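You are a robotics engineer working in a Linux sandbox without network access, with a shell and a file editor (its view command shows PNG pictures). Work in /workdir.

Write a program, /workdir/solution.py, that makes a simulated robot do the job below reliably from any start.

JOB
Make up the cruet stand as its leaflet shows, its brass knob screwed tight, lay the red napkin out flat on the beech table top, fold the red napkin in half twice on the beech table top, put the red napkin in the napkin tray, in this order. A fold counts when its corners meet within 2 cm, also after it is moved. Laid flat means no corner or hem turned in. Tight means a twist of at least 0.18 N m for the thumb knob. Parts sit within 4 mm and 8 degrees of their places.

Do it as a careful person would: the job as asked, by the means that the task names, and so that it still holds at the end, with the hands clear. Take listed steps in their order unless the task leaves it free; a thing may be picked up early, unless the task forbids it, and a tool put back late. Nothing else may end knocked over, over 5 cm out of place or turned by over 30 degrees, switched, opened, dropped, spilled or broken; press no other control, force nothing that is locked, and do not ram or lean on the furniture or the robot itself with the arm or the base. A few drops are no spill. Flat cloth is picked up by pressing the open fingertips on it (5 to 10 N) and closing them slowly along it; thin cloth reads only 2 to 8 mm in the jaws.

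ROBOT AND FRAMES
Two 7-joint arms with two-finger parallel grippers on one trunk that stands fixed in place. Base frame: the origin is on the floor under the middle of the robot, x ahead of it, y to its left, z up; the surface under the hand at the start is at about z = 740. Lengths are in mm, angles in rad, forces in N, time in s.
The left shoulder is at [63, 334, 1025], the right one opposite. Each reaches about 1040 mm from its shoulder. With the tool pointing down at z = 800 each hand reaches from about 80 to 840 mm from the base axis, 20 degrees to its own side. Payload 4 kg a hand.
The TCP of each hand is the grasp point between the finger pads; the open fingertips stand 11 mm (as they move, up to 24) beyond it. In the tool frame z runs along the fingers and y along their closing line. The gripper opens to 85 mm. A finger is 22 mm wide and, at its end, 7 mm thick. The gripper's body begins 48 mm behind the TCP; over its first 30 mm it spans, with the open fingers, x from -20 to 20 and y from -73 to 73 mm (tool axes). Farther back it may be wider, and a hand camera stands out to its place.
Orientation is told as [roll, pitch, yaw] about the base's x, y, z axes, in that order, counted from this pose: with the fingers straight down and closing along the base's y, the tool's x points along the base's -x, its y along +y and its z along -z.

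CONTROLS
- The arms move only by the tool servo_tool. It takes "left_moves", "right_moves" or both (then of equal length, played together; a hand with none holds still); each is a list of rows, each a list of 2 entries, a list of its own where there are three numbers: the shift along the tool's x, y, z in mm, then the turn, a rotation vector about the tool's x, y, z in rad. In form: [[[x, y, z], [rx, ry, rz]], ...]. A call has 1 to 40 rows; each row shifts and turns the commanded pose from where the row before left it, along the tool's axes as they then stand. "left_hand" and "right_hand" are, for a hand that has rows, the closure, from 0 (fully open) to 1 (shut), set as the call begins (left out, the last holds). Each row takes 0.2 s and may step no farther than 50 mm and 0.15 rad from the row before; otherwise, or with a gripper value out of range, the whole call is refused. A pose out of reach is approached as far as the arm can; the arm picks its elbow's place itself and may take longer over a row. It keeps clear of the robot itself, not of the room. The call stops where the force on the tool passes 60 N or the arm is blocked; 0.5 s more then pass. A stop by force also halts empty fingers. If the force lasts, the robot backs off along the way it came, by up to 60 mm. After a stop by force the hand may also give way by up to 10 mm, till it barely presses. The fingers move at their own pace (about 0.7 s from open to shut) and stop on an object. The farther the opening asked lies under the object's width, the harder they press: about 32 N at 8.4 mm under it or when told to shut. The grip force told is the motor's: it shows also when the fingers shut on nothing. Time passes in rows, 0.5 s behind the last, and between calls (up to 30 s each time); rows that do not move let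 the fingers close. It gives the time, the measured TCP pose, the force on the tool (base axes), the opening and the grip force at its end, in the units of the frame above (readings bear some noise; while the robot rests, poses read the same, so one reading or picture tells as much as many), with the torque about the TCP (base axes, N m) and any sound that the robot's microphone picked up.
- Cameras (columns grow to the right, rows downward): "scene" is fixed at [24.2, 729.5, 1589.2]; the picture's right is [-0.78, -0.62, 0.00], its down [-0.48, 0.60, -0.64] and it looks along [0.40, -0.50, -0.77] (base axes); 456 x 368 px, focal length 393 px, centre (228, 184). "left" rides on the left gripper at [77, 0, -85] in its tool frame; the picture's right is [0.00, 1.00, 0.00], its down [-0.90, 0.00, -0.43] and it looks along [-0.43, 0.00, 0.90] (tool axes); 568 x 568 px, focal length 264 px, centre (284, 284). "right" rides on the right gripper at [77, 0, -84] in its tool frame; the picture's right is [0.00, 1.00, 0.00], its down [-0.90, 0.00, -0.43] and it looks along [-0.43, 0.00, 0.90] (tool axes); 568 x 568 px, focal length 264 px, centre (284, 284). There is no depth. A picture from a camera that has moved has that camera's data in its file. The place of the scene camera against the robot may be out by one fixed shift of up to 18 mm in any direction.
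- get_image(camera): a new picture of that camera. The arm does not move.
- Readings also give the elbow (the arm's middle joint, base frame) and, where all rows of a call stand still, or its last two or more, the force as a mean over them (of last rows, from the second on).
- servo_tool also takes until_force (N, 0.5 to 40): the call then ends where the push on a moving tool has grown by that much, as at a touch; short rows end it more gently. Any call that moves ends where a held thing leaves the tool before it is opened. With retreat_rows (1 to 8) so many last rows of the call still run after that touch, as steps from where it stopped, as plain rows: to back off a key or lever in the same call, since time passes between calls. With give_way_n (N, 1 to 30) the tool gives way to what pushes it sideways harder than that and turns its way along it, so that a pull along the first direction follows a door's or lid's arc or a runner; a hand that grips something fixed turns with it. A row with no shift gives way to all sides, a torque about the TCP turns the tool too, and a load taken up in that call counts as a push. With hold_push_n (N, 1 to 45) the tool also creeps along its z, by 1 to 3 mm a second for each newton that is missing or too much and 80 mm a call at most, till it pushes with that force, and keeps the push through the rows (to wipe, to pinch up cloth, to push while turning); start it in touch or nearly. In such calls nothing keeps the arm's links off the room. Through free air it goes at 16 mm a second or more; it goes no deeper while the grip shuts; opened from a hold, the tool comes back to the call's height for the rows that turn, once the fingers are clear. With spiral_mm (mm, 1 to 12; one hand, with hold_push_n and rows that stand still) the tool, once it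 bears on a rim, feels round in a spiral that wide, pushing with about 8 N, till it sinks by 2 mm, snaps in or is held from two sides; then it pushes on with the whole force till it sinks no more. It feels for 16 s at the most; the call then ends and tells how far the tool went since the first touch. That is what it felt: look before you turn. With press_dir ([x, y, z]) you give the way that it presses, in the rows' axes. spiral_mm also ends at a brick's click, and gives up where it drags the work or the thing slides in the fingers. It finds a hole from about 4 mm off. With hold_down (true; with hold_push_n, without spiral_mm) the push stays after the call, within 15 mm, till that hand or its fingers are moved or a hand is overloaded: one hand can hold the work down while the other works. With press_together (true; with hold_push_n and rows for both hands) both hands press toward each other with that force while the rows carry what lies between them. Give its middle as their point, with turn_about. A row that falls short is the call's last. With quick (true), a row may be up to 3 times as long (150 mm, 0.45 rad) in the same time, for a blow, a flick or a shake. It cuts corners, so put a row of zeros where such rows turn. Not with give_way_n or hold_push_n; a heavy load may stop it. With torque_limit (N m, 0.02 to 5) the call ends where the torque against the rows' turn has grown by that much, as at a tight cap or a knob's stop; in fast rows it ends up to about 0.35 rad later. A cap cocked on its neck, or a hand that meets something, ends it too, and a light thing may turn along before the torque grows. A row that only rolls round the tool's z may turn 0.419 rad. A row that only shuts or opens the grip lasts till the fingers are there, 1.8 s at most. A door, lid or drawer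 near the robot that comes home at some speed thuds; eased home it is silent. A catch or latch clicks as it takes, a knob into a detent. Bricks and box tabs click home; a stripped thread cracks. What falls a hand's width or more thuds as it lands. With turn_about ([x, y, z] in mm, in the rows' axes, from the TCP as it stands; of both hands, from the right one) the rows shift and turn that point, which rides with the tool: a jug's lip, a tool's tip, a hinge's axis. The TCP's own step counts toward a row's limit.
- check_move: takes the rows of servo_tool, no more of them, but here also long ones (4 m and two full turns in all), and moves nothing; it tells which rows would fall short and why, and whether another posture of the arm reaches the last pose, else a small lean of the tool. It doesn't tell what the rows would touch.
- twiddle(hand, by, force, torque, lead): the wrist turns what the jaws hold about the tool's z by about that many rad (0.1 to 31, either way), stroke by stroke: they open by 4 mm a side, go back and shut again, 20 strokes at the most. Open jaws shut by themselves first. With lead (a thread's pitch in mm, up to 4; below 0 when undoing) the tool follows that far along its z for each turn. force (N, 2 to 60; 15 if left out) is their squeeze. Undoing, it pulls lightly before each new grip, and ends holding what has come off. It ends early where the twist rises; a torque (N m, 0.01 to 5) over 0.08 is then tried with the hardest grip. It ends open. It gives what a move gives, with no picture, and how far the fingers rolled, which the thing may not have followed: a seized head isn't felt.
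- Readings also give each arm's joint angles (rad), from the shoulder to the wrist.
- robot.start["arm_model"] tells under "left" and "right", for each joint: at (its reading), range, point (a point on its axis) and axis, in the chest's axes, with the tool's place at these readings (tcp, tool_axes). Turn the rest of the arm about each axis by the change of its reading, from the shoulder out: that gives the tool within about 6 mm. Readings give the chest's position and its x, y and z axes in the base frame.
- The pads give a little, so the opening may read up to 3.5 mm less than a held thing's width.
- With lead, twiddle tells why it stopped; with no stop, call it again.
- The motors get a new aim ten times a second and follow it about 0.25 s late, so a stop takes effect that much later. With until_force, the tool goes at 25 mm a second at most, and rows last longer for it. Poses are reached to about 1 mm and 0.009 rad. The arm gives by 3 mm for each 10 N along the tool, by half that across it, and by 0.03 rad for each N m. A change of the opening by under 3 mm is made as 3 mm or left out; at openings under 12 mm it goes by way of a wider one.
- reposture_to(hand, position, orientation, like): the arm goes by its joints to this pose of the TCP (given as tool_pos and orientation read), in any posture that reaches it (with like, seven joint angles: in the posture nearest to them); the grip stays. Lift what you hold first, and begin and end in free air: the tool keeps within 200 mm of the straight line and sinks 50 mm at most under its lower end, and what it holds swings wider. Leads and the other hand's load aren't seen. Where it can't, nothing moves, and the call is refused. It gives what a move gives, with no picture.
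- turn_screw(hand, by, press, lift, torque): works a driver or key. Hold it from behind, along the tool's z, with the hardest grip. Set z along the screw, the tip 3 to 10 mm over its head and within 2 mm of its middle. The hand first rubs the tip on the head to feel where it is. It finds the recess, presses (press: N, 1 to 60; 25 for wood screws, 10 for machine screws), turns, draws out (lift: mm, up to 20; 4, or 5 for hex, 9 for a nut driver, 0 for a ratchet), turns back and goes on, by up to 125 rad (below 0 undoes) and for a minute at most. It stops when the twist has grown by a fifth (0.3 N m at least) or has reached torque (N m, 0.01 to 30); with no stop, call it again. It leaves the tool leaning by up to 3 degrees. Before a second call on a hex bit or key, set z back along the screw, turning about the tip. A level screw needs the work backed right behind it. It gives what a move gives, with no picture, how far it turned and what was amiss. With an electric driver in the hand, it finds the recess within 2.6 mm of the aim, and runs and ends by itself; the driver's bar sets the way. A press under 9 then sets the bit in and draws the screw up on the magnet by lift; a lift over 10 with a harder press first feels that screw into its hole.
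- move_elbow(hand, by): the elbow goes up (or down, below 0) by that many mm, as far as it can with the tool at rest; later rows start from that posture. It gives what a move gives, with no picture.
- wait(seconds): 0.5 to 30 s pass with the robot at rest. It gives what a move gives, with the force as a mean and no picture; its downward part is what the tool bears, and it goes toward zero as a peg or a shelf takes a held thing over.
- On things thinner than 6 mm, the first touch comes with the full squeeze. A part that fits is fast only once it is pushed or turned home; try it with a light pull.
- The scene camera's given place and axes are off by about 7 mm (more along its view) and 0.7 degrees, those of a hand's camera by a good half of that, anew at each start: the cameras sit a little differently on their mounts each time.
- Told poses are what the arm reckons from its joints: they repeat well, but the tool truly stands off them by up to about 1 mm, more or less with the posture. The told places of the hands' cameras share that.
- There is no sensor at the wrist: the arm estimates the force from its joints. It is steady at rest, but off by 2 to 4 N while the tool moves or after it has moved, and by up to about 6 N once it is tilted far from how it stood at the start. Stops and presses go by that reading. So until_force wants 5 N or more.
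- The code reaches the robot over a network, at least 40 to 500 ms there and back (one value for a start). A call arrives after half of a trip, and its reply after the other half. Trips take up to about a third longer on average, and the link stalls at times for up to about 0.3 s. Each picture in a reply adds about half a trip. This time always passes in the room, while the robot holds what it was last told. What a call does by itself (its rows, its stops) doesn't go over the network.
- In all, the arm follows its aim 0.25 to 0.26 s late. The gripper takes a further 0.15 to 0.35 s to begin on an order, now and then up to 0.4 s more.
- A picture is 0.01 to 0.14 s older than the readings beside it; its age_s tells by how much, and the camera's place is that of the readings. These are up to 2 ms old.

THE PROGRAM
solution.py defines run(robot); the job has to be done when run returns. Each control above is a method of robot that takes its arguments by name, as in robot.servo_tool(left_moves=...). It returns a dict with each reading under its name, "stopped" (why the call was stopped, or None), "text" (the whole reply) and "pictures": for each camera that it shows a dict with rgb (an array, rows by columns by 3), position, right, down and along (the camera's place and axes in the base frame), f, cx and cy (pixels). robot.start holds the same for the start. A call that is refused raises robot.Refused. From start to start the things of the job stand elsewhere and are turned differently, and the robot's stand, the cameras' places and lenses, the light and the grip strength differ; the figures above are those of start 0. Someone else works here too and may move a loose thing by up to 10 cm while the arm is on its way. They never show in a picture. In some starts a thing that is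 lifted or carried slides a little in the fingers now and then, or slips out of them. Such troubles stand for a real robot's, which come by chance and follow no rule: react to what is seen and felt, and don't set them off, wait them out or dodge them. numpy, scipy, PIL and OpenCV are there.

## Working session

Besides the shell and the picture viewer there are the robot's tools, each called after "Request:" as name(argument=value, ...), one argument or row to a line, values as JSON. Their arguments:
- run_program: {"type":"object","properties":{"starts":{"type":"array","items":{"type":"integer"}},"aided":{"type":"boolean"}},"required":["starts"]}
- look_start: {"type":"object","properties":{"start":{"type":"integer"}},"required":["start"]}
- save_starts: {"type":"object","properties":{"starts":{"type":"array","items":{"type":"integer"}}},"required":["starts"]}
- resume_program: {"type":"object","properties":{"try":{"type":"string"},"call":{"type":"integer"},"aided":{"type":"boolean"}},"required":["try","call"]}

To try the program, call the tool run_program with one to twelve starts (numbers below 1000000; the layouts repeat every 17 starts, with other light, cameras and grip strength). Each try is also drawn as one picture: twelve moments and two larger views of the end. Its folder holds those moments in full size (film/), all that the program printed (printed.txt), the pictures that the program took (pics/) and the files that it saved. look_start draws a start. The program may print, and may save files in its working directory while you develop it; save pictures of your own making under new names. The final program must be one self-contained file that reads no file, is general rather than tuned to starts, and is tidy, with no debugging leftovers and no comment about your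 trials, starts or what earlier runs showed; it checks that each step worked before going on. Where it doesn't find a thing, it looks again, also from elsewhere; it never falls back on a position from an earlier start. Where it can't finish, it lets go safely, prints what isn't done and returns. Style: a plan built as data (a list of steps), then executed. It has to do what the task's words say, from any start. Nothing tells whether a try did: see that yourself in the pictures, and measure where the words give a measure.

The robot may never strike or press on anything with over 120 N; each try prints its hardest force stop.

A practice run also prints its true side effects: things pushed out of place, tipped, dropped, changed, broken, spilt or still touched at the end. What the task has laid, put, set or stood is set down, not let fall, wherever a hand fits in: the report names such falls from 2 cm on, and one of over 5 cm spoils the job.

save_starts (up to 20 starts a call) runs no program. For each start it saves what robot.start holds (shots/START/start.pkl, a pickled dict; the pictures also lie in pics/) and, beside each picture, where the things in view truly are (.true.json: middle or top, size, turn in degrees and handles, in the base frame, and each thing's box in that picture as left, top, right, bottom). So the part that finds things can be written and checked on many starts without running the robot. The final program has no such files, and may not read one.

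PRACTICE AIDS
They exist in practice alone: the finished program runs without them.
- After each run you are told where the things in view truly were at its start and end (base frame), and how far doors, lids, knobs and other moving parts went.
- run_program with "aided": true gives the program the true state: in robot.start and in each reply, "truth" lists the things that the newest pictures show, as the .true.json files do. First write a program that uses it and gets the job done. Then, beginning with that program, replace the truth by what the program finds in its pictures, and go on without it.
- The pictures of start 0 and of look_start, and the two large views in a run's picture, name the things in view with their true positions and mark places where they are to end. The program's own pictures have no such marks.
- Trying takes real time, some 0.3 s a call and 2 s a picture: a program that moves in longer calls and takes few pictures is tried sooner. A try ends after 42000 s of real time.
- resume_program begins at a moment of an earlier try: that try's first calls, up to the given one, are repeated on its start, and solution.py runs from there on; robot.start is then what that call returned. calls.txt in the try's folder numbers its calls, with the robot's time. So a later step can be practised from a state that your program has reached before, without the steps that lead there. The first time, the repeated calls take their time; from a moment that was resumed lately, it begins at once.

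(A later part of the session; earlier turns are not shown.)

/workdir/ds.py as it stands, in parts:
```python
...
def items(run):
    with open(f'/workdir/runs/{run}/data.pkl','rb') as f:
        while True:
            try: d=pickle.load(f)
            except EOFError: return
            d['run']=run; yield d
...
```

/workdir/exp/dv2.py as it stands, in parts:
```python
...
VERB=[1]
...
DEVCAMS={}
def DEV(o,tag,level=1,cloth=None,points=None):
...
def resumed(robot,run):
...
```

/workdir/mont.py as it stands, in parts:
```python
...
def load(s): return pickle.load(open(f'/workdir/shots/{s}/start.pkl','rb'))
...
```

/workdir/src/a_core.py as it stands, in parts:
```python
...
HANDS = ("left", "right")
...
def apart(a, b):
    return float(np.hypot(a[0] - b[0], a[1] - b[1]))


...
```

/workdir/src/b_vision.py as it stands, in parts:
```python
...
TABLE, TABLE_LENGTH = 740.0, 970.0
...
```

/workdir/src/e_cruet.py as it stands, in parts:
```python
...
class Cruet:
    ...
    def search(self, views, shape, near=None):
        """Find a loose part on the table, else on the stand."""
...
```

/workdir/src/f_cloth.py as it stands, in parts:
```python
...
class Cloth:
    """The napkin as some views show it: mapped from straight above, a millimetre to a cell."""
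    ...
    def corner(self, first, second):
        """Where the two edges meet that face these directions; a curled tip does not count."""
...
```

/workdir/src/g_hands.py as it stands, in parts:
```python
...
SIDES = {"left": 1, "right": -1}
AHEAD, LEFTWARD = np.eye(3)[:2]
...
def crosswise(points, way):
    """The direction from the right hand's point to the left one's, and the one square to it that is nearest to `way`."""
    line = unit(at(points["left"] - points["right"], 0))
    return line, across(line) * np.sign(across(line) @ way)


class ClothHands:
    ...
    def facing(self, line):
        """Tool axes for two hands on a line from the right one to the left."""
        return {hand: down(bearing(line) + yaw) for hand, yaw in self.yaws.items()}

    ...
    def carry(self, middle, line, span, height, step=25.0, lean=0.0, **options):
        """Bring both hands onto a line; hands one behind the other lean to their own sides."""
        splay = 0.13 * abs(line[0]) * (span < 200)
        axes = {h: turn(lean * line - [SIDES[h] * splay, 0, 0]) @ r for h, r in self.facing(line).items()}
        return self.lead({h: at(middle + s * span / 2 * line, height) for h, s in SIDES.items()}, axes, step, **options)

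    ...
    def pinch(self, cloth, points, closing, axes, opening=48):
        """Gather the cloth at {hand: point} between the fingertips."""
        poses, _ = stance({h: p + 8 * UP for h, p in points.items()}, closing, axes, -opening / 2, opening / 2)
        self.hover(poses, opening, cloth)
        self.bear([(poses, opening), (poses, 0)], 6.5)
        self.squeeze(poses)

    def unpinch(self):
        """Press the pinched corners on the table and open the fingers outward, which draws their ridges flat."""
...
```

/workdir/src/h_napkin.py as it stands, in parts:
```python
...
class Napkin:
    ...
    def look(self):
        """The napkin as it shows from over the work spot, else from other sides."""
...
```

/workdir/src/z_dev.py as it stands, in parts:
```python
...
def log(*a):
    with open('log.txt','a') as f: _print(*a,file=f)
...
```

```bash
cd /workdir && cat src/h_napkin.py src/y_plan.py exp/dv2.py
```

```text
# ---------------------------------------------------------------- the napkin's steps

class Napkin:
    """Spreading, folding and stowing the napkin."""

    def __init__(self, place, cruet):
        self.place, self.body, self.cruet = place, place.body, cruet
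        self.hands = ClothHands(place)
        self.tray = self.basket = self.spot = None
        self.surveys = 0

    # ---- looking

    def survey(self):
        """Find the tray and the basket, and choose the spot on the beech top with the most room."""
        place = self.place
        aside = 45 * heading(2.4 * self.surveys) * min(self.surveys, 1)
        self.surveys += 1
        self.body.heeds_losses = False
        place.park("left")
        views = [place.view_from("right", aside + [x, y, 1060], down(0, lean))
                 for x, y, lean in ((420, -350, 0), (420, -50, 0), (600, -50, 0.2), (600, -350, 0.2))]
        if self.spot is None:
            calibrate(place.eyes["right"], views)
        self.tray, self.basket = (find_box(views, kind, place.table) for kind in (TRAY, BASKET))
        spots = mesh(max(place.table.front + 180, 480) + np.arange(0, 30, 10),
                     place.table.left - np.arange(340, 560, 5), LYING).reshape(-1, 3)
        cloud = self.obstacles()
        room = (np.abs(spots[:, None, :2] - cloud[None, cloud[:, 2] < 790, :2]) - [30, 0]).max(2).min(1)
        self.spot = spots[np.argmax(np.minimum(room, 225) - 0.15 * np.abs(spots[:, 1]))]

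    def obstacles(self):
        return np.vstack([self.tray.cloud(), self.basket.cloud(), self.cruet.obstacles(None)[::3]])

    def look(self):
        """The napkin as it shows from over the work spot, else from other sides."""
        self.hands.part()
        self.place.park("left")
        views = [self.place.view_from("right", at(self.spot, 1040), TOOL_DOWN)]
        for aside in ([120, -220, 0], [-60, -220, 0], [0, 120, 0], None):
            try:
                cloth = Cloth(views, self.spot, 480)
                if cloth.is_whole() or aside is None:
                    return cloth
            except Failed:
                if aside is None:
                    raise
            views.append(self.place.view_from("right", at(self.spot + aside, 1060), down(0, 0.2 * (aside[0] > 0))))

    # ---- spreading

    def draw_out(self):
        """Drag the napkin from the basket onto the work spot by a bit of it that lies in a corner."""
        place, hands, hand = self.place, self.hands, "right"
        yaw = bearing(self.basket.middle - self.body.arms[hand].shoulder)
        views = [place.view_from(hand, at(self.basket.middle - 110 * heading(yaw), 930), down(yaw, 0.25))]
        basket = self.basket = find_box(views, BASKET, place.table)
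        heap, goal = Cloth(views, basket.middle, 170, BASKET.floor + 8), self.spot + [-135, 165, 0]
        corner = min((basket.point(BASKET.half * signs, BASKET.floor) for signs in itertools.product((1, -1), repeat=2)),
                     key=lambda point: apart(point, goal - 65 * LEFTWARD))
        closing = basket.axes[:, 1]
        axes, rim = hands.level_axes(hand, corner, closing), basket.cloud()
        spots = heap.plane[::3, ::3].reshape(-1, 3) + UP * (11 * abs(axes[2, 0]) - 8)
        spots = spots[np.all([heap.covers(spots + by * closing) for by in (-20, 0, 20)], 0) & (basket.outside_by(spots) < -12)]
        point = next((spot for spot in spots[np.argsort(np.linalg.norm(spots - corner, axis=1))]
                      if clearance(*tips_at(spot, axes, 36), 36, rim) > 7), None)
        if point is None:
            raise Failed("the fingers find no place to take the napkin in the basket")
        hands.pinch(heap, {hand: point}, closing, {hand: axes}, 36)
        self.drag(hand, point, closing, goal)

    def drag(self, hand, point, closing, goal):
        """Draw the pinched napkin over any rim in its way to a point of the table, and let go."""
        hands, way, axes = self.hands, unit(at(goal - point, 0)), self.body.aim[hand][1]
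        turned = turn(UP * wrap(2 * (bearing(way) - bearing(closing))) / 2) @ down(bearing(axes[:, 1]) - np.pi / 2)
        hands.lead({hand: at(point, 815)}, {hand: axes})
        for stop in (at(point + min(120, apart(point, goal) / 2) * way, 815),
                     at(goal - min(100, apart(point, goal) / 3) * way, 775), at(goal, TABLE + 10)):
            hands.lead({hand: stop}, {hand: turned})
        hands.holding = ()
        self.body.jaws(hand, 40)
        hands.rise([hand], 80)

    def has_room(self, points):
        """Whether both hands can pinch at {hand: point}."""
        line, cloud = unit(points["left"] - points["right"]), self.obstacles()
        poses = {h: self.hands.reaching(h, points[h], axes, 48) for h, axes in self.hands.facing(line).items()}
        return apart(*points.values()) > 170 and all(
            points[h][0] > self.place.table.front + 12 and abs(pose[1][2, 1]) < 0.05 and pose[1][2, 2] < -0.93
            and clearance(*pose, 48, cloud) > 6 for h, pose in poses.items())

    def holds(self, cloth):
        """Two points to lift the napkin by: neighbouring corners if any show, else tips far apart.

        Hung from opposite corners it would fold onto itself, so a lone corner is taken some way along its edge."""
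        options = []
        for first, second in itertools.permutations(cloth.peaks(), 2):
            gap, points = apart(first.point, second.point), [p.point + 36 * p.inward for p in (first, second)]
            line = unit(second.point - first.point)
            if (first.likeness > 0.45 or cloth.area > 0.65 * SIDE ** 2) and 0.45 < first.inward @ line < 0.9 and 250 < gap < 345:
                inward = 10 * across(line) * np.sign(across(line) @ first.inward)
                options.append((1000 + 200 * (first.likeness + second.likeness) - abs(gap - SIDE) / 2,
                                [first.point + inward + 35 * line, second.point + inward - 35 * line]))
            elif first.likeness > 0.65 and gap > 345:
                for sign in (1, -1):
                    edge, inward = (turn(UP * side * np.pi / 4) @ first.inward for side in (sign, -sign))
                    length = apart(first.point, cloth.edge(first.point + 12 * first.inward, edge))
                    options.append((gap + length, [first.point + np.clip(length - 22, 21, 105) * edge + 26 * inward, points[1]]))
            options.append((gap, points))
        self.hands.yaws = IN_LINE
        for _, points in sorted(options, key=lambda option: -option[0]):
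            points = dict(zip(HANDS, sorted(points, key=lambda point: -point[1])))
            if apart(*points.values()) > 0.6 * max(apart(*p) for _, p in options) and self.has_room(points):
                return points
        return None

    def gather(self, cloth):
        """Drag the napkin onto the work spot with one hand, by the bit nearest to where that is to end."""
        goal, cloud = self.spot + [-135, 165, 0], self.obstacles()
        for peak in sorted(cloth.peaks(), key=lambda peak: apart(peak.point, goal) - 1000 * (apart(peak.point, goal) > 150)):
            point, hand = peak.point + 30 * peak.inward, "left" if peak.point[1] > self.spot[1] + 80 else "right"
            axes = self.hands.level_axes(hand, point, peak.inward)
            if point[0] > self.place.table.front + 12 and min(box.outside_by(point) for box in (self.tray, self.basket)) > 0 \
                    and clearance(*tips_at(point, axes, 48), 48, cloud) > 6:
                self.place.park("right" if hand == "left" else "left")
                self.hands.pinch(cloth, {hand: point}, peak.inward, {hand: axes})
                return self.drag(hand, point, peak.inward, goal if apart(point, goal) > 150 else self.spot + [100, -100, 0])
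        raise Failed("the fingers find no place to take the napkin")

    def shake_out(self, cloth, points):
        """Lift the napkin by two points, pull it taut between them and draw it down onto the work spot."""
        hands, line = self.hands, unit(points["left"] - points["right"])
        middle, span = np.mean(list(points.values()), 0), apart(*points.values())
        way = AHEAD * np.sign(across(line) @ (cloth.middle - middle))
        hands.pinch(cloth, points, line, hands.facing(line))
        hands.carry(middle, line, span, TABLE + 110)
        hands.carry(self.spot, LEFTWARD, span, TABLE + 335, 30)
        for pull in range(3):
            hands.carry(self.spot, LEFTWARD, 390, TABLE + 335, 10, until_force=5)
            before, span = span, apart(*map(hands.tips, HANDS))
            if pull and span - before < 15:
                break
        DEV(self, f"taut{span:.0f}", 2)
        span -= 8
        hang = np.interp(span, [240, 340], [SIDE - 25, 235])
        start = self.spot - way * (hang - 90) + LEFTWARD * max(span / 2 - 130, 0)
        start[0] = max(start[0], 305)
        for along, height in ((0, hang + 30), (25, hang - 25), (0.46 * hang, 0.58 * hang), (hang - 30, 60),
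                              (hang + 20, 26), (hang + 55, 10)):
            hands.carry(start + along * way, LEFTWARD, span, TABLE + height, 20)
        hands.unpinch()

    def lay_flat(self):
        for _ in range(9):
            cloth = self.look()
            points = self.holds(cloth)
            DEV(self, "look", 1, cloth, points)
            if cloth.is_flat():
                return
            if np.mean(self.basket.outside_by(cloth.outline) < 10) > 0.6:
                self.draw_out()
            elif points:
                self.shake_out(cloth, points)
            else:
                self.gather(cloth)
        raise Failed("the napkin would not lie flat")

    # ---- folding

    def fold(self, cloth, way, layers, insets, shift=0.0):
        """Take the napkin by one end and carry that along `way` onto the other end."""
        hands, side, top = self.hands, across(way) * np.sign(across(way).sum()), TABLE + 2 * layers
        goals = {h: cloth.corner(way, s * side) for h, s in SIDES.items()}
        corners = {h: cloth.corner(-way, s * side) for h, s in SIDES.items()}
        first_line, outward = crosswise(corners, -way)
        hands.yaws = CAMERAS_IN if layers == 1 else CAMERAS_OUT
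        edges = {h: cloth.edge(corners[h] - s * insets[h] * first_line - 25 * outward, outward) for h, s in SIDES.items()}
        hands.scoop(cloth, edges, outward, hands.facing(first_line), layers)
        DEV(self, "scooped")
        held = [hands.tips(hand) for hand in HANDS]
        start, span = np.mean(held, 0), apart(*held)

        def landing():
            line, ahead = crosswise(goals, way)
            return (sum(goals.values()) + (insets["right"] - insets["left"]) * line) / 2 - TAB * ahead + shift, line, ahead

        end, line, ahead = landing()
        for share, height in ((0.08, 28), (0.5, 0.43 * apart(start, end)), (0.8, 66)):
            hands.carry(start + share * (end - start), unit(first_line + share * (line - first_line)), span, top + height)
        for hand, sign in SIDES.items():
            corner = Cloth([self.place.look(hand)], goals[hand], 130, top).corner(ahead, sign * line)
            log(">>   again", hand, (corner - goals[hand]).round(1))
            if apart(corner, goals[hand]) < 25:
                goals[hand] = corner
        end, line, ahead = landing()
        hands.carry(end - 14 * ahead, line, span, top + 36)
        hands.carry(end, line, span, top + 2 * layers + 8, 10)
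        DEV(self, "down")
        hands.unhand(ahead, top + 2 * layers, TAB)

    def fold_once(self):
        self.fold(self.look(), -AHEAD, 1, dict(left=21, right=21), 6 * LEFTWARD)
        DEV(self, "strip", 1, self.look())

    def fold_twice(self):
        self.fold(self.look(), LEFTWARD, 2, dict(left=21, right=21))
        DEV(self, "packet", 1, self.look())

    # ---- stowing

    def stow(self):
        """Draw the folded napkin by its spine over the tray's rim, low, so that its layers stay together."""
        hands, hand, cloth = self.hands, "right", self.look()
        self.tray = find_box([self.place.view_from(hand, at(self.tray.middle, 1040), TOOL_DOWN)], TRAY, self.place.table)
        line, outward = crosswise({h: cloth.corner(-LEFTWARD, s * AHEAD) for h, s in SIDES.items()}, -LEFTWARD)
        hands.scoop(cloth, {hand: cloth.edge(cloth.middle, outward)}, outward, {hand: down(bearing(line))}, 4, 66)
        DEV(self, "scooped")
        yaw = wrap(4 * self.tray.angle) / 4
        way = heading(yaw - np.pi / 2)
        hands.lead({hand: hands.tips(hand) + 25 * outward + 30 * UP}, {hand: down(bearing(line))})
        for along, height in ((-160, 55), (-50, 60), (25, 45), (35, 12)):
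            hands.lead({hand: self.tray.middle + along * way + height * UP}, {hand: down(yaw)})
            DEV(self, "drag")
        hands.holding = ()
        self.body.jaws(hand, 40)
        hands.rise([hand], 100)
        DEV(self, "stowed", 1, Cloth([self.place.view_from(hand, at(self.tray.middle, 1000), TOOL_DOWN)], self.tray.middle, 200, TRAY.floor + 6))

    def let_go(self):
        """Lower what the hands still hold onto the table, and draw them clear."""
        body, hands = self.body, self.hands
        body.play({hand: [body.aim[hand]] * 3 for hand in HANDS})
        holding, hands.holding = [hand for hand in hands.holding if 0.8 <= body.width(hand) < 15], ()
        if len(holding) == 1 and apart(*map(hands.tips, HANDS)) < 400:
            hands.part()
            self.place.park("left" if holding == ["right"] else "right")
        if holding:
            here = {hand: hands.tips(hand) for hand in holding}
            middle, axes = np.mean(list(here.values()), 0), {hand: body.aim[hand][1] for hand in holding}
            for goal, height in ((self.spot + 60 * AHEAD, max(middle[2], 820)), (self.spot - 100 * AHEAD, TABLE + 18)):
                hands.lead({h: at(p - middle + goal, height) for h, p in here.items()}, axes)
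        hands.assume(dict(body.aim), 50)
        hands.rise(HANDS, 60)
        hands.part()
        for hand in HANDS:
            self.place.withdraw(hand)


# ---------------------------------------------------------------- the plan

Step = collections.namedtuple("Step", "name action recover")
TRIES = 4


def make_plan(cruet, napkin):
    def fitting(shape):
        return functools.partial(cruet.fit, shape)

    stand_steps = [("find the cruet stand and its parts", cruet.survey),
                   ("put the post over the rod", fitting(POST)),
                   ("start the knob on the thread", cruet.start_knob),
                   ("screw the knob down", cruet.tighten_knob),
                   ("bring the wells within reach", cruet.bring_stand_in_reach),
                   *((f"put the {shape.name} in its well", fitting(shape)) for shape in BOTTLES),
                   ("make room on the beech top", cruet.clear_stand_away),
                   ("make sure the knob is tight", cruet.tighten_knob),
                   ("check the cruet stand", cruet.check)]
    napkin_steps = [("find the tray and the basket", napkin.survey),
                    ("lay the napkin out flat", napkin.lay_flat),
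                    ("fold the napkin in half", napkin.fold_once),
                    ("fold the napkin in half again", napkin.fold_twice),
                    ("put the napkin in the tray", napkin.stow)]
    return ([Step(*step, cruet.let_go) for step in stand_steps] + [Step(*step, napkin.let_go) for step in napkin_steps])


def carry_out(step):
    """Try a step till it has worked, with the hands freed after each failure."""
    for _ in range(TRIES):
        try:
            log("== STEP", step.name, _n[0])
            step.action()
            return True
        except Failed as trouble:
            print(f"Trouble with '{step.name}': {trouble}")
            log("!! FAILED", trouble)
        try:
            step.recover()
        except Failed as trouble:
            print(f"Trouble while letting go: {trouble}")
    return False


def run(robot):
    place = Workplace(robot)
    cruet = Cruet(place)
    plan = make_plan(cruet, Napkin(place, cruet))
    for index, step in enumerate(plan):
        if not carry_out(step):
            print("Not done:", "; ".join(left.name for left in plan[index:]))
            return
    print("All steps are done.")
# dev hooks for the integrated program
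VERB=[1]
KN2={}
def nap(b):
    t=thing(b,'red napkin')
    if t: KN2['n']=t
    return KN2.get('n')
def corners(b): return np.array(nap(b)['own_corners'])
_s=[0]
def save(im,name):
    _s[0]+=1; cv2.imwrite(f's{_s[0]:02d}_{name}.png',im[:,:,::-1])
def snap(b,name,cam='scene',c=(520,60)):
    p=pic(b,cam); im=p['rgb']
    if cam=='scene':
        v=at(c,830)-p['position']; u=int(p['cx']+p['f']*(v@p['right'])/(v@p['along'])); w=int(p['cy']+p['f']*(v@p['down'])/(v@p['along']))
        im=cv2.resize(cv2.copyMakeBorder(im,130,130,130,130,0)[w:w+260,u:u+260],(520,520),interpolation=cv2.INTER_CUBIC)
    save(im,name)
_vinit=View.__init__
def _v2(self,picture,*a): _vinit(self,picture,*a); self.rgb=np.ascontiguousarray(picture['rgb'])
View.__init__=_v2
def spread(C): return int(max(np.linalg.norm(p-q) for p in C for q in C))
def brief(C):
    I=lambda v:np.round(v).astype(int).tolist()
    if spread(C)<75:
        o=np.argsort(C[:,2]); H=C*[1,1,0]
        return 'order',''.join(map(str,o)),I(C[o[0]]),I(C[o[1:]]-C[o[0]]),'SPREAD',spread(C),spread(H)
    for a,b,c,d in ((0,1,3,2),(0,3,1,2)):
        if max(np.linalg.norm(C[a]-C[b]),np.linalg.norm(C[c]-C[d]))<75:
            out=[]
            for i,j in sorted(((a,b),(c,d)),key=lambda p:-C[p[0]][1]):
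                if C[i][2]>C[j][2]: i,j=j,i
                out+=[f'{i}{j}',I(C[i]),I(C[j]-C[i])]
            return out
    return (I(C),)
def shot(nk,cl,name,marks=(),half=260,c=None):
    b=nk.body; c=nk.spot+[30,0,0] if c is None else c; g=(np.arange(400)-199.5)*half/200
    P=mesh(c[0]-g,c[1]-g,cl.level); im=np.zeros((400,400,3),np.uint8)
    for v in cl.views[::-1]:
        px=v.project(P).astype(np.float32); m=v.sees(P)>0.5
        im[m]=cv2.remap(v.rgb,px[...,0],px[...,1],cv2.INTER_CUBIC)[m]
    uv=lambda k:(int(200+(c[1]-k[1])*200/half),int(200+(c[0]-k[0])*200/half))
    C=corners(b); pk=cl.peaks()
    for i,k in enumerate(C): cv2.circle(im,uv(k),2,(0,255,255),-1); cv2.putText(im,str(i),(uv(k)[0]+4,uv(k)[1]-4),0,.45,(0,255,255),1)
    for k in marks: cv2.drawMarker(im,uv(k),(0,255,0),cv2.MARKER_CROSS,12,2)
    for p in pk: cv2.putText(im,f'{p.likeness*10:.0f}',uv(p.point-18*p.inward),0,.5,(255,255,255),2)
    cv2.putText(im,f"{_os.path.basename(_os.getcwd())[-8:]} #{_n[0]} {nap(b)['lies_open']} a{cl.area/SIDE**2:.2f}",(4,392),0,.55,(0,255,0),2)
    save(im,name); log(f'>> {name} call',_n[0],'t',b.now['time_s'],'open',nap(b)['lies_open'],'area',round(cl.area/SIDE**2,3),*brief(C))
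def keep(nk):
    w,c=nk.place,nk.cruet
    _pickle.dump(dict(eyes={h:(e.mount,e.beech) for h,e in w.eyes.items()},table=dict(w.table.__dict__),stand=(c.stand.middle,c.stand.angle,c.stand.tints),board=c.board,
       boxes=[(x.middle,x.angle) for x in (nk.tray,nk.basket)],spot=nk.spot),open('state.pkl','wb'))
DEVCAMS={}
def DEV(o,tag,level=1,cloth=None,points=None):
    if cloth is not None:
        keep(o); return shot(o,cloth,tag,list((points or {}).values()),*((130,cloth.middle) if cloth.area<0.33*SIDE**2 and tag!='look' else ()))
    if not hasattr(o,'body'): return log('>>  ',tag)
    b=o.body
    if level>VERB[0] and tag not in DEVCAMS: return log('>>  ',tag) if level<3 else None
    for h in DEVCAMS.get(tag,''): snap(b,tag+h,{'l':'left','r':'right','s':'scene'}[h])
    if not DEVCAMS.get(tag): pic(b,'scene')
    C=corners(b); hs=getattr(o,'hands',o)
    log(f'>>   {tag:8s} #{_n[0]}',*brief(C),'tips',[(hs.tips(h).round().astype(int).tolist(),b.width(h)) for h in HANDS])
def resumed(robot,run):
    import glob
    w=Workplace(robot); st=_pickle.load(open(glob.glob(f'/workdir/runs/{run}*/state.pkl')[0],'rb'))
    for h,(m,be) in st['eyes'].items(): w.eyes[h].mount,w.eyes[h].beech=m,be
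    w.table=Table.__new__(Table); w.table.__dict__.update(st['table'])
    c=Cruet(w); c.stand=Stand(*st['stand']); c.board=st['board']; c.fitted=list(SHAPES)
    nk=Napkin(w,c); w.body.heeds_losses=False
    if 'boxes' in st: nk.tray,nk.basket=[Box(k,*a) for k,a in zip((TRAY,BASKET),st['boxes'])]; nk.spot=st['spot']
    return nk,w.body
def oblique(nk,name,p,frm,h='right',dist=150,lean=0.8):
    """view of point p from the side `frm` (bearing)"""
    b=nk.body; R=down(frm,-lean); cam=at(p+dist*heading(frm),TABLE+135); pos=cam-R@np.array([77,0,-85.])
    nk.place.travel(h,pos,down(frm),opening=85); b.go(h,at(pos,pos[2]+30),R); v=nk.place.look(h); u=v.project(at(p,748)).astype(int)
    im=cv2.copyMakeBorder(v.rgb,100,100,100,100,0)[u[1]+20:u[1]+180,u[0]+20:u[0]+180]; save(cv2.resize(im,(400,400),interpolation=cv2.INTER_CUBIC),name)
    b.go(h,at(pos,900),down(frm))
```

```bash
cd /workdir && cat src/f_cloth.py src/d_place.py src/f_boxes.py src/z_dev.py exp/j4.py mk.sh gl.sh mm.sh
```

```text
# ---------------------------------------------------------------- seeing the napkin

SIDE, CELL, LYING = 318.0, 19.7, TABLE + 1
Peak = collections.namedtuple("Peak", "point inward likeness")


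def across(way):
    """The level direction to the left of another."""
    return np.cross(UP, unit(at(way, 0)))


def disc(radius):
    return cv2.getStructuringElement(cv2.MORPH_ELLIPSE, (2 * radius + 1,) * 2)


class Cloth:
    """The napkin as some views show it: mapped from straight above, a millimetre to a cell."""

    def __init__(self, views, middle, half=330, level=LYING):
        self.views, self.level = views, level
        self.origin = at(middle, level) - [half, half, 0]
        self.plane = self.origin + mesh(np.arange(2 * half), np.arange(2 * half), 0)
        red = (mean_tint(views, "red", self.plane) > 0).astype(np.uint8)
        labels, count = ndimage.label(cv2.morphologyEx(red, cv2.MORPH_CLOSE, disc(9)))
        sizes = np.bincount(labels.ravel(), minlength=2)[1:]
        if sizes.max() < 2500:
            raise Failed("the napkin was not found")
        self.mask = ndimage.binary_fill_holes(labels == sizes.argmax() + 1)
        self.area, self.middle = float(self.mask.sum()), self.plane[self.mask].mean(0)
        border = max(cv2.findContours(self.mask.astype(np.uint8), cv2.RETR_EXTERNAL, cv2.CHAIN_APPROX_NONE)[0], key=len)
        self.outline = self.plane[border[:, 0, 1], border[:, 0, 0]]

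    def covers(self, points):
        return pick(self.mask.astype(np.float32), (points - self.origin)[..., 1::-1]) > 0.5

    def is_whole(self):
        """Whether the views reach beyond the outline all round."""
        beyond = self.outline + 12 * np.array([unit(way) for way in self.outline - self.middle])
        return np.mean(sum(view.sees(beyond) for view in self.views) < 0.5) < 0.02

    def shows_in(self, view, near):
        """Whether a later view has the cloth in the same place, around a point."""
        points = at(near, self.level) + mesh(*[np.arange(-90, 91, 3)] * 2, 0).reshape(-1, 3)
        points = points[view.sees(points) > 0.9]
        red, expected = view.tint_at("red", points) > 0, self.covers(points)
        DEV(self, f"same {(red & expected).sum() / max(expected.sum(), 1):.2f} {(red & ~expected).sum() / max(red.sum(), 1):.2f}", 1)
        return (red & expected).sum() > 0.4 * expected.sum() and (red & expected).sum() > 0.5 * red.sum()

    def is_flat(self):
        corners = [peak for peak in self.peaks() if peak.likeness > 0.55]
        return len(corners) == 4 and self.area > 0.915 * SIDE ** 2

    def paleness(self, points):
        """From 0 on the red ground to 1 on a stripe."""
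        seen = sum(view.sees(points) for view in self.views)
        redness = sum(pick(view.colours()[..., 1], view.project(points)) * view.sees(points) for view in self.views)
        return np.clip((0.65 - redness / np.maximum(seen, 1e-3)) / 0.5, 0, 1) * (seen > 0.9) * self.covers(points)

    def on_stripe(self, point, way, reach=24):
        """The nearest point on a stripe that runs about along `way` near a point."""
        offsets = np.arange(-reach, reach + 0.1, 0.5)
        patch = at(point, self.level) + offsets[:, None, None] * across(way) + np.arange(-9, 10)[:, None] * unit(at(way, 0))
        profile = ndimage.gaussian_filter1d(np.median(self.paleness(patch), 1), 5)
        if np.ptp(profile) < 0.2:
            raise Failed("the napkin's middle stripe cannot be made out")
        return at(point, self.level) + offsets[profile.argmax()] * across(way)

    def edge(self, point, way):
        """Where the cloth ends, going from a point on it along `way`."""
        line = at(point, self.level) + np.outer(np.arange(0, 400, 0.5), unit(at(way, 0)))
        return line[np.argmin(self.covers(line))]

    def tip(self, way):
        """The point of the outline that lies farthest along a direction."""
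        return self.outline[np.argmax(self.outline @ way)]

    def corner(self, first, second):
        """Where the two edges meet that face these directions; a curled tip does not count."""
        tip, normals, levels = self.tip(first + second), [], []
        for facing, other in ((first, second), (second, first)):
            lines = tip - np.arange(14, 62, 2)[:, None, None] * other - np.arange(-25, 25, 0.5)[:, None] * facing
            covered = self.covers(lines)
            rim = lines[np.arange(len(lines)), covered.argmax(1)]
            rim = rim[covered.any(1) & ~covered[:, 0] & (sum(view.sees(rim + 4 * facing) for view in self.views) > 0.9)]
            if len(rim) < 10:
                return tip
            slope, level = np.polyfit(rim @ other, rim @ facing, 1)
            normals.append((facing - slope * other)[:2])
            levels.append(level)
        return at(np.linalg.solve(normals, levels), self.level)

    def peaks(self):
        """The jutting points of the outline, each with its likeness to a flat corner of the napkin."""
        line = ndimage.gaussian_filter1d(self.outline, 2, axis=0, mode="wrap")
        before, after = np.roll(line, 30, 0) - line, np.roll(line, -30, 0) - line
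        sharpness = (before * after).sum(1) / np.linalg.norm(before, axis=1) / np.linalg.norm(after, axis=1)
        sharpness[~self.covers(line + (before + after) / 3)] = -1
        peaks = []
        for index in np.flatnonzero((sharpness == ndimage.maximum_filter1d(sharpness, 50, mode="wrap")) & (sharpness > -0.8)):
            ways = [unit(line[(index + 56 * sign) % len(line)] - line[(index + 12 * sign) % len(line)]) for sign in (1, -1)]
            steps = np.arange(6, 74, 2.0)
            patch = line[index] + steps[:, None, None] * ways[0] + steps[:, None] * ways[1]
            pale, likeness = self.paleness(patch), 0.0
            for first, second in itertools.product(np.arange(30, 46, 2), repeat=2):
                stripes = np.add.outer(np.abs(steps - first) < 3, np.abs(steps - second) < 3)
                likeness = max(likeness, np.corrcoef(stripes.ravel(), pale.ravel() + 1e-6 * stripes.ravel())[0, 1])
            likeness *= self.covers(patch).mean() ** 2 * np.clip(2.5 - 3 * abs(ways[0] @ ways[1]), 0, 1)
            peaks.append(Peak(line[index], unit(before[index] + after[index]), likeness))
        return peaks


# ---------------------------------------------------------------- the workplace

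CLEAR = ROD_TOP + 24
PARKED = {"left": np.array([400.0, 420.0, 1080.0]), "right": np.array([400.0, -420.0, 1080.0])}


class Workplace:
    """The robot at the table: looking, and crossing the table above all that stands on it."""

    def __init__(self, robot):
        self.body = Body(robot)
        self.eyes = {hand: Eye() for hand in HANDS}
        self.table = None

    def look(self, hand):
        picture = self.body.call("get_image", camera=hand)["pictures"][hand]
        return View(picture, self.eyes[hand], self.body.pose(hand), self.body.width(hand))

    def travel(self, hand, position, axes, level=CLEAR + 14, opening=None, then=()):
        """Rise to a level and cross to above a position; the hand turns only well back from the leaflet."""
        body = self.body
        here, start_axes = body.aim[hand]
        start, end = at(here, max(here[2], level)), at(position, max(position[2], level))

        def kept_back(point):
            limit = self.table.leaflet_foot - 40 + 0.37 * (point[2] - 900) if self.table else np.inf
            return np.r_[min(point[0], limit), point[1:]] if point[2] < 1040 else point

        for point, wanted, crossing in ((start, start_axes, False), (kept_back(start), start_axes, False),
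                                        (kept_back(end), axes, True), (end, axes, False)):
            if crossing or np.linalg.norm(point - body.aim[hand][0]) > 1:
                body.go(hand, point, body.leaning(hand, point, wanted, 0.985), unwind=crossing,
                        opening=opening if crossing else None, then=[(position, axes), *then])

    def view_from(self, hand, position, axes):
        self.travel(hand, position, axes, opening=FULL_OPENING)
        return self.look(hand)

    def lower(self, hand, position, axes, force=10):
        """Go down to a pose, feeling for things in the way."""
        for _ in range(3):
            before = self.body.pose(hand)[0]
            if not self.body.go(hand, position, axes, step=20, until_force=force):
                return
            if np.linalg.norm(self.body.pose(hand)[0] - before) < 6:
                break
        raise Failed(f"something is in the way of the {hand} hand")

    def withdraw(self, hand):
        """Raise an empty hand clear of the table, whatever posture it was left in."""
        position = self.body.aim[hand][0]
        try:
            self.travel(hand, position, self.body.aim[hand][1], CLEAR + 60)
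            self.travel(hand, position, TOOL_DOWN, CLEAR + 60, opening=FULL_OPENING)
        except OutOfReach:
            self.body.untangle(hand)

    def park(self, hand):
        self.travel(hand, PARKED[hand], TOOL_DOWN)


# ---------------------------------------------------------------- the napkin tray and the linen basket

class Box:
    """An open box on the table: the middle of its floor, its heading, and its half sizes along and across that."""

    def __init__(self, kind, middle, angle):
        self.kind, self.middle, self.angle = kind, at(middle, kind.floor), angle
        self.axes = turn(UP * angle)

    def local(self, points):
        return ((points - self.middle) @ self.axes)[..., :2]

    def point(self, local, z):
        return at(self.middle + self.axes[:, :2] @ local, z)

    def outside_by(self, points):
        return (np.abs(self.local(points)) - self.kind.half).max(-1)

    def cloud(self):
        """Points along the rim."""
        corners = np.array([self.point(self.kind.half * s, self.kind.rim) for s in ((1, 1), (-1, 1), (-1, -1), (1, -1))])
        return np.vstack([np.linspace(corners[index - 1], corners[index], 50) for index in range(4)])

    def edges(self, view, like):
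        """The silhouette in a view: the foot of each wall that faces the camera, the rim of the others."""
        points, tangents = [], []
        for index, sign in itertools.product((0, 1), (1, -1)):
            facing = sign * like.local(view.camera()[0])[index] > self.kind.half[index]
            reach = self.kind.half[1 - index] - 25
            middle = at(self.middle + sign * self.kind.half[index] * self.axes[:, index], TABLE if facing else self.kind.rim)
            points.append(middle + np.outer(np.linspace(-reach, reach, 14), self.axes[:, 1 - index]))
            tangents.append(np.tile(self.axes[:, 1 - index], (14, 1)))
        return view.contour(np.vstack(points), np.vstack(tangents), coloured=True)


BoxKind = collections.namedtuple("BoxKind", "name half rim floor tints")
TRAY = BoxKind("napkin tray", np.array([118.0, 118.0]), 768.0, 745.0, ("tray",))
BASKET = BoxKind("linen basket", np.array([85.0, 120.0]), 776.0, 755.0, ("white", "grey", "red"))


def find_box(views, kind, table):
    """Search the right half of the table for a box of this kind."""
    xs, ys = table.front + np.arange(-40, 740, 4.0), table.left + np.arange(-1040, -380, 4.0)
    plane = mesh(xs, ys, kind.rim)
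    filled = np.maximum(np.max([mean_tint(views, tint, plane) for tint in kind.tints], 0), 0)
    filled *= (plane[..., 1] > table.left - TABLE_LENGTH) & (plane[..., 0] > table.front)
    beech = np.maximum(mean_tint(views, "beech", plane) - filled, 0)
    patch, tries = mesh(*[np.arange(-192, 193, 4.0)] * 2, 0), []
    for angle in np.radians(np.arange(-90, 90, 3) if np.ptp(kind.half) else np.arange(-45, 45, 3)):
        beyond = Box(kind, [0, 0], angle).outside_by(patch)
        face, border = beyond < 0, (beyond > 6) & (beyond < 26)
        inside = cv2.filter2D((filled - beech).astype(np.float32), -1, face / face.sum(), borderType=cv2.BORDER_CONSTANT)
        around = cv2.filter2D((beech - filled).astype(np.float32), -1, border / border.sum(), borderType=cv2.BORDER_CONSTANT)
        score = np.sqrt(np.maximum(inside, 0) * np.maximum(around, 0))
        i, j = np.unravel_index(score.argmax(), score.shape)
        tries.append((score[i, j], xs[i], ys[j], angle))
    score, *pose = max(tries)
    if score < 0.15:
        raise Failed(f"the {kind.name} was not found")
    rough = Box(kind, pose, pose[2])
    pose, fitting = fit_edges(lambda x: [Box(kind, x, x[2]).edges(view, rough) for view in views], pose,
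                              np.array([20, 20, 0.3]), (7, 4, 2))
    return Box(kind, pose, pose[2])

# ---- development aids
import time as _time, json as _json, pickle as _pickle, os as _os
_call=Body.call
_n=[0]
def log(*a):
    with open('log.txt','a') as f: _print(*a,file=f)
import builtins as _b
_print=_b.print
def _logged(self,control,**a):
    t=_time.time(); r=_call(self,control,**a); _n[0]+=1
    hs=[h for h in HANDS if h+'_moves' in a or a.get('hand')==h]
    if control=='get_image':
        if SAVE_PICS:
            c=dict(r['pictures'][a['camera']]); c['png']=cv2.imencode('.png',c.pop('rgb'))[1]
            with open('data.pkl','ab') as f: _pickle.dump(dict(n=_n[0],cam=a['camera'],pic=c,truth=r.get('truth'),tag=TAG[0],now={k:v for k,v in self.now.items() if k.startswith(('left_','right_'))}),f)
        n=[t for t in (r.get('truth') or []) if t['name']=='red napkin']
        if DEV_LOG: log(f'#{_n[0]}   pic',a['camera'],*([n[0].get('own_corners'),n[0].get('lies_open')] if n else []))
        return r
    extra={k:str(v)[:150] for k,v in r.items() if not k.startswith(('left_','right_','chest','left joints','right joints','stopped')) and k not in('text','truth','pictures','time_s')}
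    if DEV_LOG and 'time_s' in r: log(f"#{_n[0]} {r['time_s']} {control[:5]}",*[f"{h[0].upper()}{len(a.get(h+'_moves',[]))} {np.round(r[h+'_tool_pos'],1).tolist()} {np.round(r[h+'_orientation'],2).tolist()} q{np.round(r[h+'_joint angles'][3:],1).tolist()} F{np.round(r[h+'_wrist_force']).astype(int).tolist()} w{r[h+'_grip_width']} g{r[h+'_grip_force']}" for h in hs],(r['stopped'] or '')[:75],f'[{_time.time()-t:.0f}s]',extra or '')
    return r
DEV_LOG=True
SAVE_PICS=True
TAG=['']
Body.call=_logged
_init=Body.__init__
def _init2(self,robot):
    if 'arm_model' not in robot.start:
        robot.start['arm_model']=_pickle.load(open('/workdir/shots/0/start.pkl','rb'))['arm_model']
    if 'left_tool_pos' not in robot.start: robot.start.update(robot.wait(seconds=0.5))
    _init(self,robot)
Body.__init__=_init2
def thing(b,name):
    for t in b.now.get('truth') or []:
        if t['name']==name and 'centre' in t: return t
def pic(b,c): return b.call('get_image',camera=c)['pictures'][c]
def DEV(*a): pass
DEVCAMS.update(down='lr')
def unhand(self,outward,level,tab):
    held, axes = {h: at(self.tips(h), level) for h in self.holding}, {h: self.body.aim[h][1] for h in self.holding}; self.holding=()
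    for inner, opening, height, step in ((-6, 36, 3, 4), (4, 36, 3, 4), (14, 36, 10, 4), (tab + 2, 24, 8, 6),(tab, 24, 34, 30)):
        self.assume(*stance(held, outward, axes, inner, inner + opening, height), step); DEV(self,f'u{inner:.0f}_{height}')
    snap(self.body,'swept_l','left'); snap(self.body,'swept_r','right')
    self.body.call('wait',seconds=20); DEV(self,'waited')
    # lateral stretch on the tab
    pts={h:at(p+22*outward,TABLE+12) for h,p in held.items()}
    self.lead({h:p+25*UP for h,p in pts.items()},axes,opening=dict.fromkeys(HANDS,0)); self.lead(pts,axes)
    self.bear([({h:tips_at(p+SIDES[h]*k*LEFTWARD,axes[h]) for h,p in pts.items()},0) for k in (0,5,10)],6); DEV(self,'stretching')
    self.rise(HANDS,30); DEV(self,'stretched')
    snap(self.body,'str_l','left'); snap(self.body,'str_r','right')
    self.assume(*stance(held, outward, axes, -24,0,34)); self.assume(*stance(held, outward, axes, -24,0,6))
    self.bear([stance(held, outward, axes, -24, outer) for outer in (0, 12, 24, 36, 46)], 6)
    self.assume(*stance(held, outward, axes, -24, 46, 60)); DEV(self,'ironed')
ClothHands.unhand=unhand
def run(robot):
    nk,b=resumed(robot,'094')
    nk.fold(nk.look(), -AHEAD, 1, dict(left=21, right=50), 6 * LEFTWARD)
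    cl=nk.look(); DEV(nk,'strip',1,cl); C=corners(b)
    oblique(nk,'ob',C[1],-np.pi/2,dist=140)
#!/bin/bash
cd /workdir; (cat src/[a-y]_*.py src/z_dev.py; echo "S=${S:-0}"; cat "$@") > solution.py; python3 -m py_compile solution.py
#!/bin/bash
# gl.sh RUNPREFIX [pattern]: the marked lines of the logs
for d in /workdir/runs/$1*; do echo "## $(basename $d)"; grep -h "${2:-^>>\|^!!}" $d/log.txt | sed 's/, /,/g' | cut -c1-${3:-190}; done
#!/bin/bash
# mm.sh RUN cols scale [name filter]: montage, hand pictures cropped
cd /workdir; rm -f v/a.png; python3 m.py v/a.png ${2:-4} ${3:-0.8} $(for f in runs/$1*/s[0-9]*$4*.png; do case $f in *[lr].png) echo $f@84,100,484,500;; *) echo $f;; esac; done)
```

```bash
cd /workdir && ./gl.sh 098 | cut -c1-220; ./gl.sh 096 | cut -c1-220; ls runs | tail -20; nproc; free -g
```

```text
## 098_start4
>>   same 0.72 0.02
>>   scooped  #19 [[306,226,741],[323,-84,741],[613,-63,754],[585,213,749]] tips [([584,208,748],2.3),([590,-28,742],2.3)]
>>   again left [-7.2 -3.3  1. ]
>>   again right [6. 2. 1.]
>>   down     #28 03 [289,224,741] [53,-3,13] 12 [325,-84,741] [61,26,12] tips [([342,215,752],2.0),([362,-20,753],2.3)]
>>   u-6_3    #30 03 [289,225,741] [58,-11,17] 12 [323,-84,741] [53,19,6] tips [([330,215,747],36.0),([351,-22,746],36.5)]
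>>   u4_3     #32 03 [286,223,741] [50,-11,25] 12 [323,-84,741] [53,20,7] tips [([320,215,747],36.0),([341,-22,746],36.5)]
>>   u14_10   #34 03 [284,223,741] [31,-14,28] 12 [323,-84,742] [49,21,7] tips [([311,213,754],36.0),([331,-23,753],36.5)]
>>   u43_8    #36 03 [285,225,741] [8,-13,12] 12 [323,-84,742] [6,17,23] tips [([288,212,752],24.1),([308,-25,751],24.4)]
>>   u41_34   #38 03 [285,225,741] [8,-13,12] 12 [324,-84,741] [-25,13,11] tips [([289,212,779],24.1),([310,-24,777],24.4)]
>>   waited   #42 03 [285,225,741] [8,-13,12] 12 [324,-84,741] [-25,13,11] tips [([289,212,779],24.1),([310,-24,777],24.4)]
>>   stretching #48 03 [286,227,741] [7,-7,10] 21 [296,-81,741] [30,-10,1] tips [([321,222,742],0.0),([340,-31,742],0.0)]
>>   stretched #50 03 [285,225,741] [6,-8,11] 12 [326,-92,741] [-29,10,0] tips [([320,224,770],0.0),([339,-33,768],0.0)]
>>   ironed   #61 03 [268,221,741] [6,-7,11] 12 [319,-92,741] [-28,7,2] tips [([331,214,804],70.8),([352,-22,803],69.9)]
>> strip call 68 t 987.4 open 0.54 area 0.514 03 [268,221,741] [6,-7,11] 12 [319,-92,741] [-28,7,2]
## 096_start4
>> look call 3 t 832.8 open 0.85 area 0.802 [[355,261,741],[347,-54,741],[597,-79,741],[622,207,741]]
>>   same 0.78 0.03
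>>   taut228
>>   laid     #26 [[314,187,742],[322,-49,741],[631,-84,744],[621,222,741]] tips [([335,187,750],2.0),([337,-35,749],2.0)]
>>   unpinched #31 [[308,228,742],[320,-84,741],[630,-83,743],[618,222,741]] tips [([335,212,742],51.9),([334,-62,742],51.9)]
>> look call 37 t 893.8 open 0.97 area 0.935 [[307,229,741],[321,-84,741],[630,-83,743],[618,222,741]]
>>   same 0.79 0.04
>>   taut229
>>   laid     #59 [[322,202,741],[324,-49,741],[630,-102,744],[639,207,741]] tips [([337,188,749],2.0),([337,-36,751],2.0)]
>>   unpinched #64 [[325,238,741],[321,-80,741],[628,-98,743],[640,206,741]] tips [([336,214,742],51.9),([334,-62,742],51.9)]
>> look call 71 t 954.3 open 0.97 area 0.939 [[325,238,741],[321,-80,741],[628,-98,743],[640,206,741]]
085_start0
086_start0
086_start15
087_start1
087_start13
087_start16
087_start4
087_start8
087_start9
088_start9
089_start4
090_start4
091_start9
092_start0
093_start4
094_start4
095_start4
096_start4
097_start4
098_start4
2
               total        used        free      shared  buff/cache   available
Mem:               3           0           3           0           0           3
Swap:              0           0           0
```

```bash
cd /workdir && cat > /tmp/diag.py <<'E'
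import re,glob,json,numpy as np
seen=set()
for f in sorted(glob.glob('runs/*/log.txt')):
    for l in open(f):
        m=re.search(r'pic \w+ (\[\[.*?\]\]) ([\d.]+)',l)
        if m and float(m.group(2))>=0.93:
            C=np.array(json.loads(m.group(1))); d=lambda i,j:round(np.linalg.norm(C[i]-C[j]))
            k=(d(0,2),d(1,3),d(0,1),d(1,2),d(2,3),d(3,0))
            if k in seen: continue
            seen.add(k)
            up=np.sign(np.cross(C[1]-C[0],C[3]-C[0])[2])
            print(f.split('/')[1],m.group(2),k,'face',up,'z',C[:,2].round().astype(int).tolist())
E
python3 /tmp/diag.py | head -50; python3 - <<'E'
import pickle
f=open('/workdir/runs/098_start4/data.pkl','rb'); last=None
while True:
    try: last=pickle.load(f)
    except EOFError: break
for t in last['truth']:
    if 'napkin' in t['name']: print(t)
E
```

```text
024_start0 0.95 (442, 401, 297, 267, 316, 317) face 1.0 z [741, 741, 740, 741]
024_start0 0.95 (442, 400, 296, 267, 316, 317) face 1.0 z [741, 741, 741, 741]
026_start0 0.96 (460, 411, 301, 315, 304, 313) face 1.0 z [741, 740, 740, 741]
026_start0 0.97 (456, 409, 302, 293, 317, 313) face 1.0 z [741, 741, 741, 741]
028_start0 0.98 (440, 442, 304, 303, 321, 319) face 1.0 z [741, 740, 741, 740]
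028_start0 0.96 (437, 425, 296, 293, 317, 314) face 1.0 z [741, 741, 741, 741]
028_start0 0.96 (478, 408, 309, 309, 320, 319) face 1.0 z [740, 754, 740, 741]
028_start0 0.94 (460, 410, 306, 299, 313, 317) face 1.0 z [741, 754, 741, 741]
028_start0 0.99 (446, 451, 313, 314, 320, 322) face 1.0 z [741, 752, 741, 741]
028_start0 0.97 (444, 440, 315, 302, 318, 315) face 1.0 z [741, 748, 741, 741]
079_start0 0.93 (420, 418, 282, 303, 290, 309) face 1.0 z [741, 748, 741, 742]
080_start0 0.93 (419, 416, 281, 303, 289, 308) face 1.0 z [741, 748, 741, 741]
084_start0 0.94 (420, 412, 280, 307, 290, 299) face 1.0 z [744, 748, 741, 760]
096_start4 0.97 (448, 427, 312, 310, 305, 310) face 1.0 z [742, 741, 743, 741]
096_start4 0.97 (449, 426, 313, 309, 305, 311) face 1.0 z [741, 741, 743, 741]
096_start4 0.97 (452, 428, 318, 308, 304, 317) face 1.0 z [741, 741, 743, 741]
{'name': 'red napkin', 'centre': [360.0, 72.0, 743.0], 'corners': [[451.0, -80.0, 757.0], [420.0, 233.0, 752.0], [268.0, 221.0, 741.0], [291.0, -85.0, 743.0]], 'top_z': 757.0, 'own_corners': [[268.0, 221.0, 741.0], [319.0, -92.0, 741.0], [291.0, -85.0, 743.0], [274.0, 214.0, 752.0]], 'lies_open': 0.54}
{'name': 'napkin tray', 'top': [408.0, -270.0, 745.0], 'size': [222.0, 222.0], 'yaw': -90.0}
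{'name': 'napkin tray', 'centre': [408.0, -270.0, 754.0], 'size': [236.0, 236.0, 28.0], 'yaw': -90.0, 'tilt': 0, 'foot_top_z': [740.0, 768.0]}
```

```bash
cd /workdir && cat > exp/j5.py <<'E'
DEVCAMS.update(over='lr',laid='lr')
VERB[0]=2
def fold_once(self,cloth,shift=6):
    hands=self.hands
    corners={h:cloth.corner(-AHEAD,s*LEFTWARD) for h,s in SIDES.items()}
    line,inward=crosswise(corners,AHEAD)
    points={h:corners[h]-35*s*line+10*inward for h,s in SIDES.items()}
    hands.yaws=dict.fromkeys(HANDS,-np.pi/2)
    hands.pinch(cloth,points,line,hands.facing(line))
    middle,span=np.mean(list(points.values()),0),apart(*points.values())
    start=self.spot-100*AHEAD
    hands.carry(middle+40*inward,line,span-12,TABLE+110)
    hands.carry(start+40*AHEAD,LEFTWARD,span-12,TABLE+335,30)
    hands.carry(start,LEFTWARD,390,TABLE+335,10,until_force=5)
    span=apart(*map(hands.tips,HANDS))-8
    DEV(self,f'taut{span:.0f}')
    for along,height in ((0,330),(20,283),(100,220),(170,155),(120,120),(75,78)):
        hands.carry(start+along*AHEAD,LEFTWARD,span,TABLE+height,20)
        DEV(self,f'p{along}_{height}')
    DEV(self,'over')
    goals={}
    for h,s in SIDES.items():
        goals[h]=Cloth([self.place.look(h)],start+s*159*LEFTWARD,130).corner(-AHEAD,s*LEFTWARD)
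    log('>> goals',{h:g.round(1).tolist() for h,g in goals.items()})
    line,inward=crosswise(goals,AHEAD)
    end=sum(goals.values())/2+10*inward+shift*line
    hands.carry(end+22*inward,line,span,TABLE+32,20)
    hands.carry(end,line,span,TABLE+12,10)
    hands.unpinch()
def run(robot):
    nk,b=resumed(robot,'094')
    fold_once(nk,nk.look())
    cl=nk.look(); DEV(nk,'strip',1,cl)
E
S=4 ./mk.sh exp/dv2.py exp/j5.py
```

```text
(no output)
```

Request:
resume_program(
  try="096_start4",
  call=429,
  aided=true,
)

```text
start 4: the program ran to its end; ended at 958 s after 50 calls; force stops 0; side effects: none; picture: runs/099_start4/film.png
truly, at the start (base frame, mm): cruet stand middle [565.0, 253.0, 803.0], turned -69.0 degrees; handle post middle [419.0, 491.0, 796.0], turned -93.0 degrees; salt shaker middle [400.0, 207.0, 778.0], turned 45.0 degrees; pepper shaker middle [279.0, 488.0, 778.0], turned 118.0 degrees; sesame oil cruet middle [468.0, 397.0, 784.0], turned -160.0 degrees; rice vinegar cruet middle [373.0, 306.0, 784.0], turned 91.0 degrees; thumb knob middle [346.0, 537.0, 756.0], turned 165.0 degrees; red napkin middle [661.0, -243.0, 770.0], its own corners [[610.0, -124.0, 759.0], [573.0, -307.0, 756.0], [730.0, -357.0, 757.0], [742.0, -178.0, 757.0]], 32% lying open; beech table top top [598.0, 50.0, 740.0], turned -90.0 degrees; napkin tray top [408.0, -270.0, 745.0], turned -90.0 degrees; linen basket middle [659.0, -244.0, 758.0], turned -95.0 degrees; peg board middle [389.0, 492.0, 755.0], turned -93.0 degrees; napkin tray middle [408.0, -270.0, 754.0], turned -90.0 degrees; leaflet middle [800.0, 292.0, 873.0], turned -86.0 degrees
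truly, at the end (base frame, mm): cruet stand middle [563.0, 441.0, 803.0], turned -69.0 degrees; handle post middle [562.0, 441.0, 810.0], turned -75.0 degrees; salt shaker middle [512.0, 462.0, 790.0], turned 30.0 degrees; pepper shaker middle [540.0, 390.0, 790.0], turned -159.0 degrees; sesame oil cruet middle [584.0, 491.0, 796.0], turned 87.0 degrees; rice vinegar cruet middle [614.0, 418.0, 796.0], turned -120.0 degrees; thumb knob middle [563.0, 441.0, 865.0], turned 165.0 degrees; red napkin middle [506.0, 65.0, 743.0], its own corners [[414.0, 218.0, 744.0], [454.0, -89.0, 744.0], [456.0, -105.0, 743.0], [420.0, 212.0, 742.0]], 51% lying open; beech table top top [598.0, 50.0, 740.0], turned -90.0 degrees; napkin tray top [408.0, -270.0, 745.0], turned -90.0 degrees; peg board middle [389.0, 492.0, 755.0], turned -92.0 degrees; leaflet middle [800.0, 292.0, 873.0], turned -86.0 degrees
```

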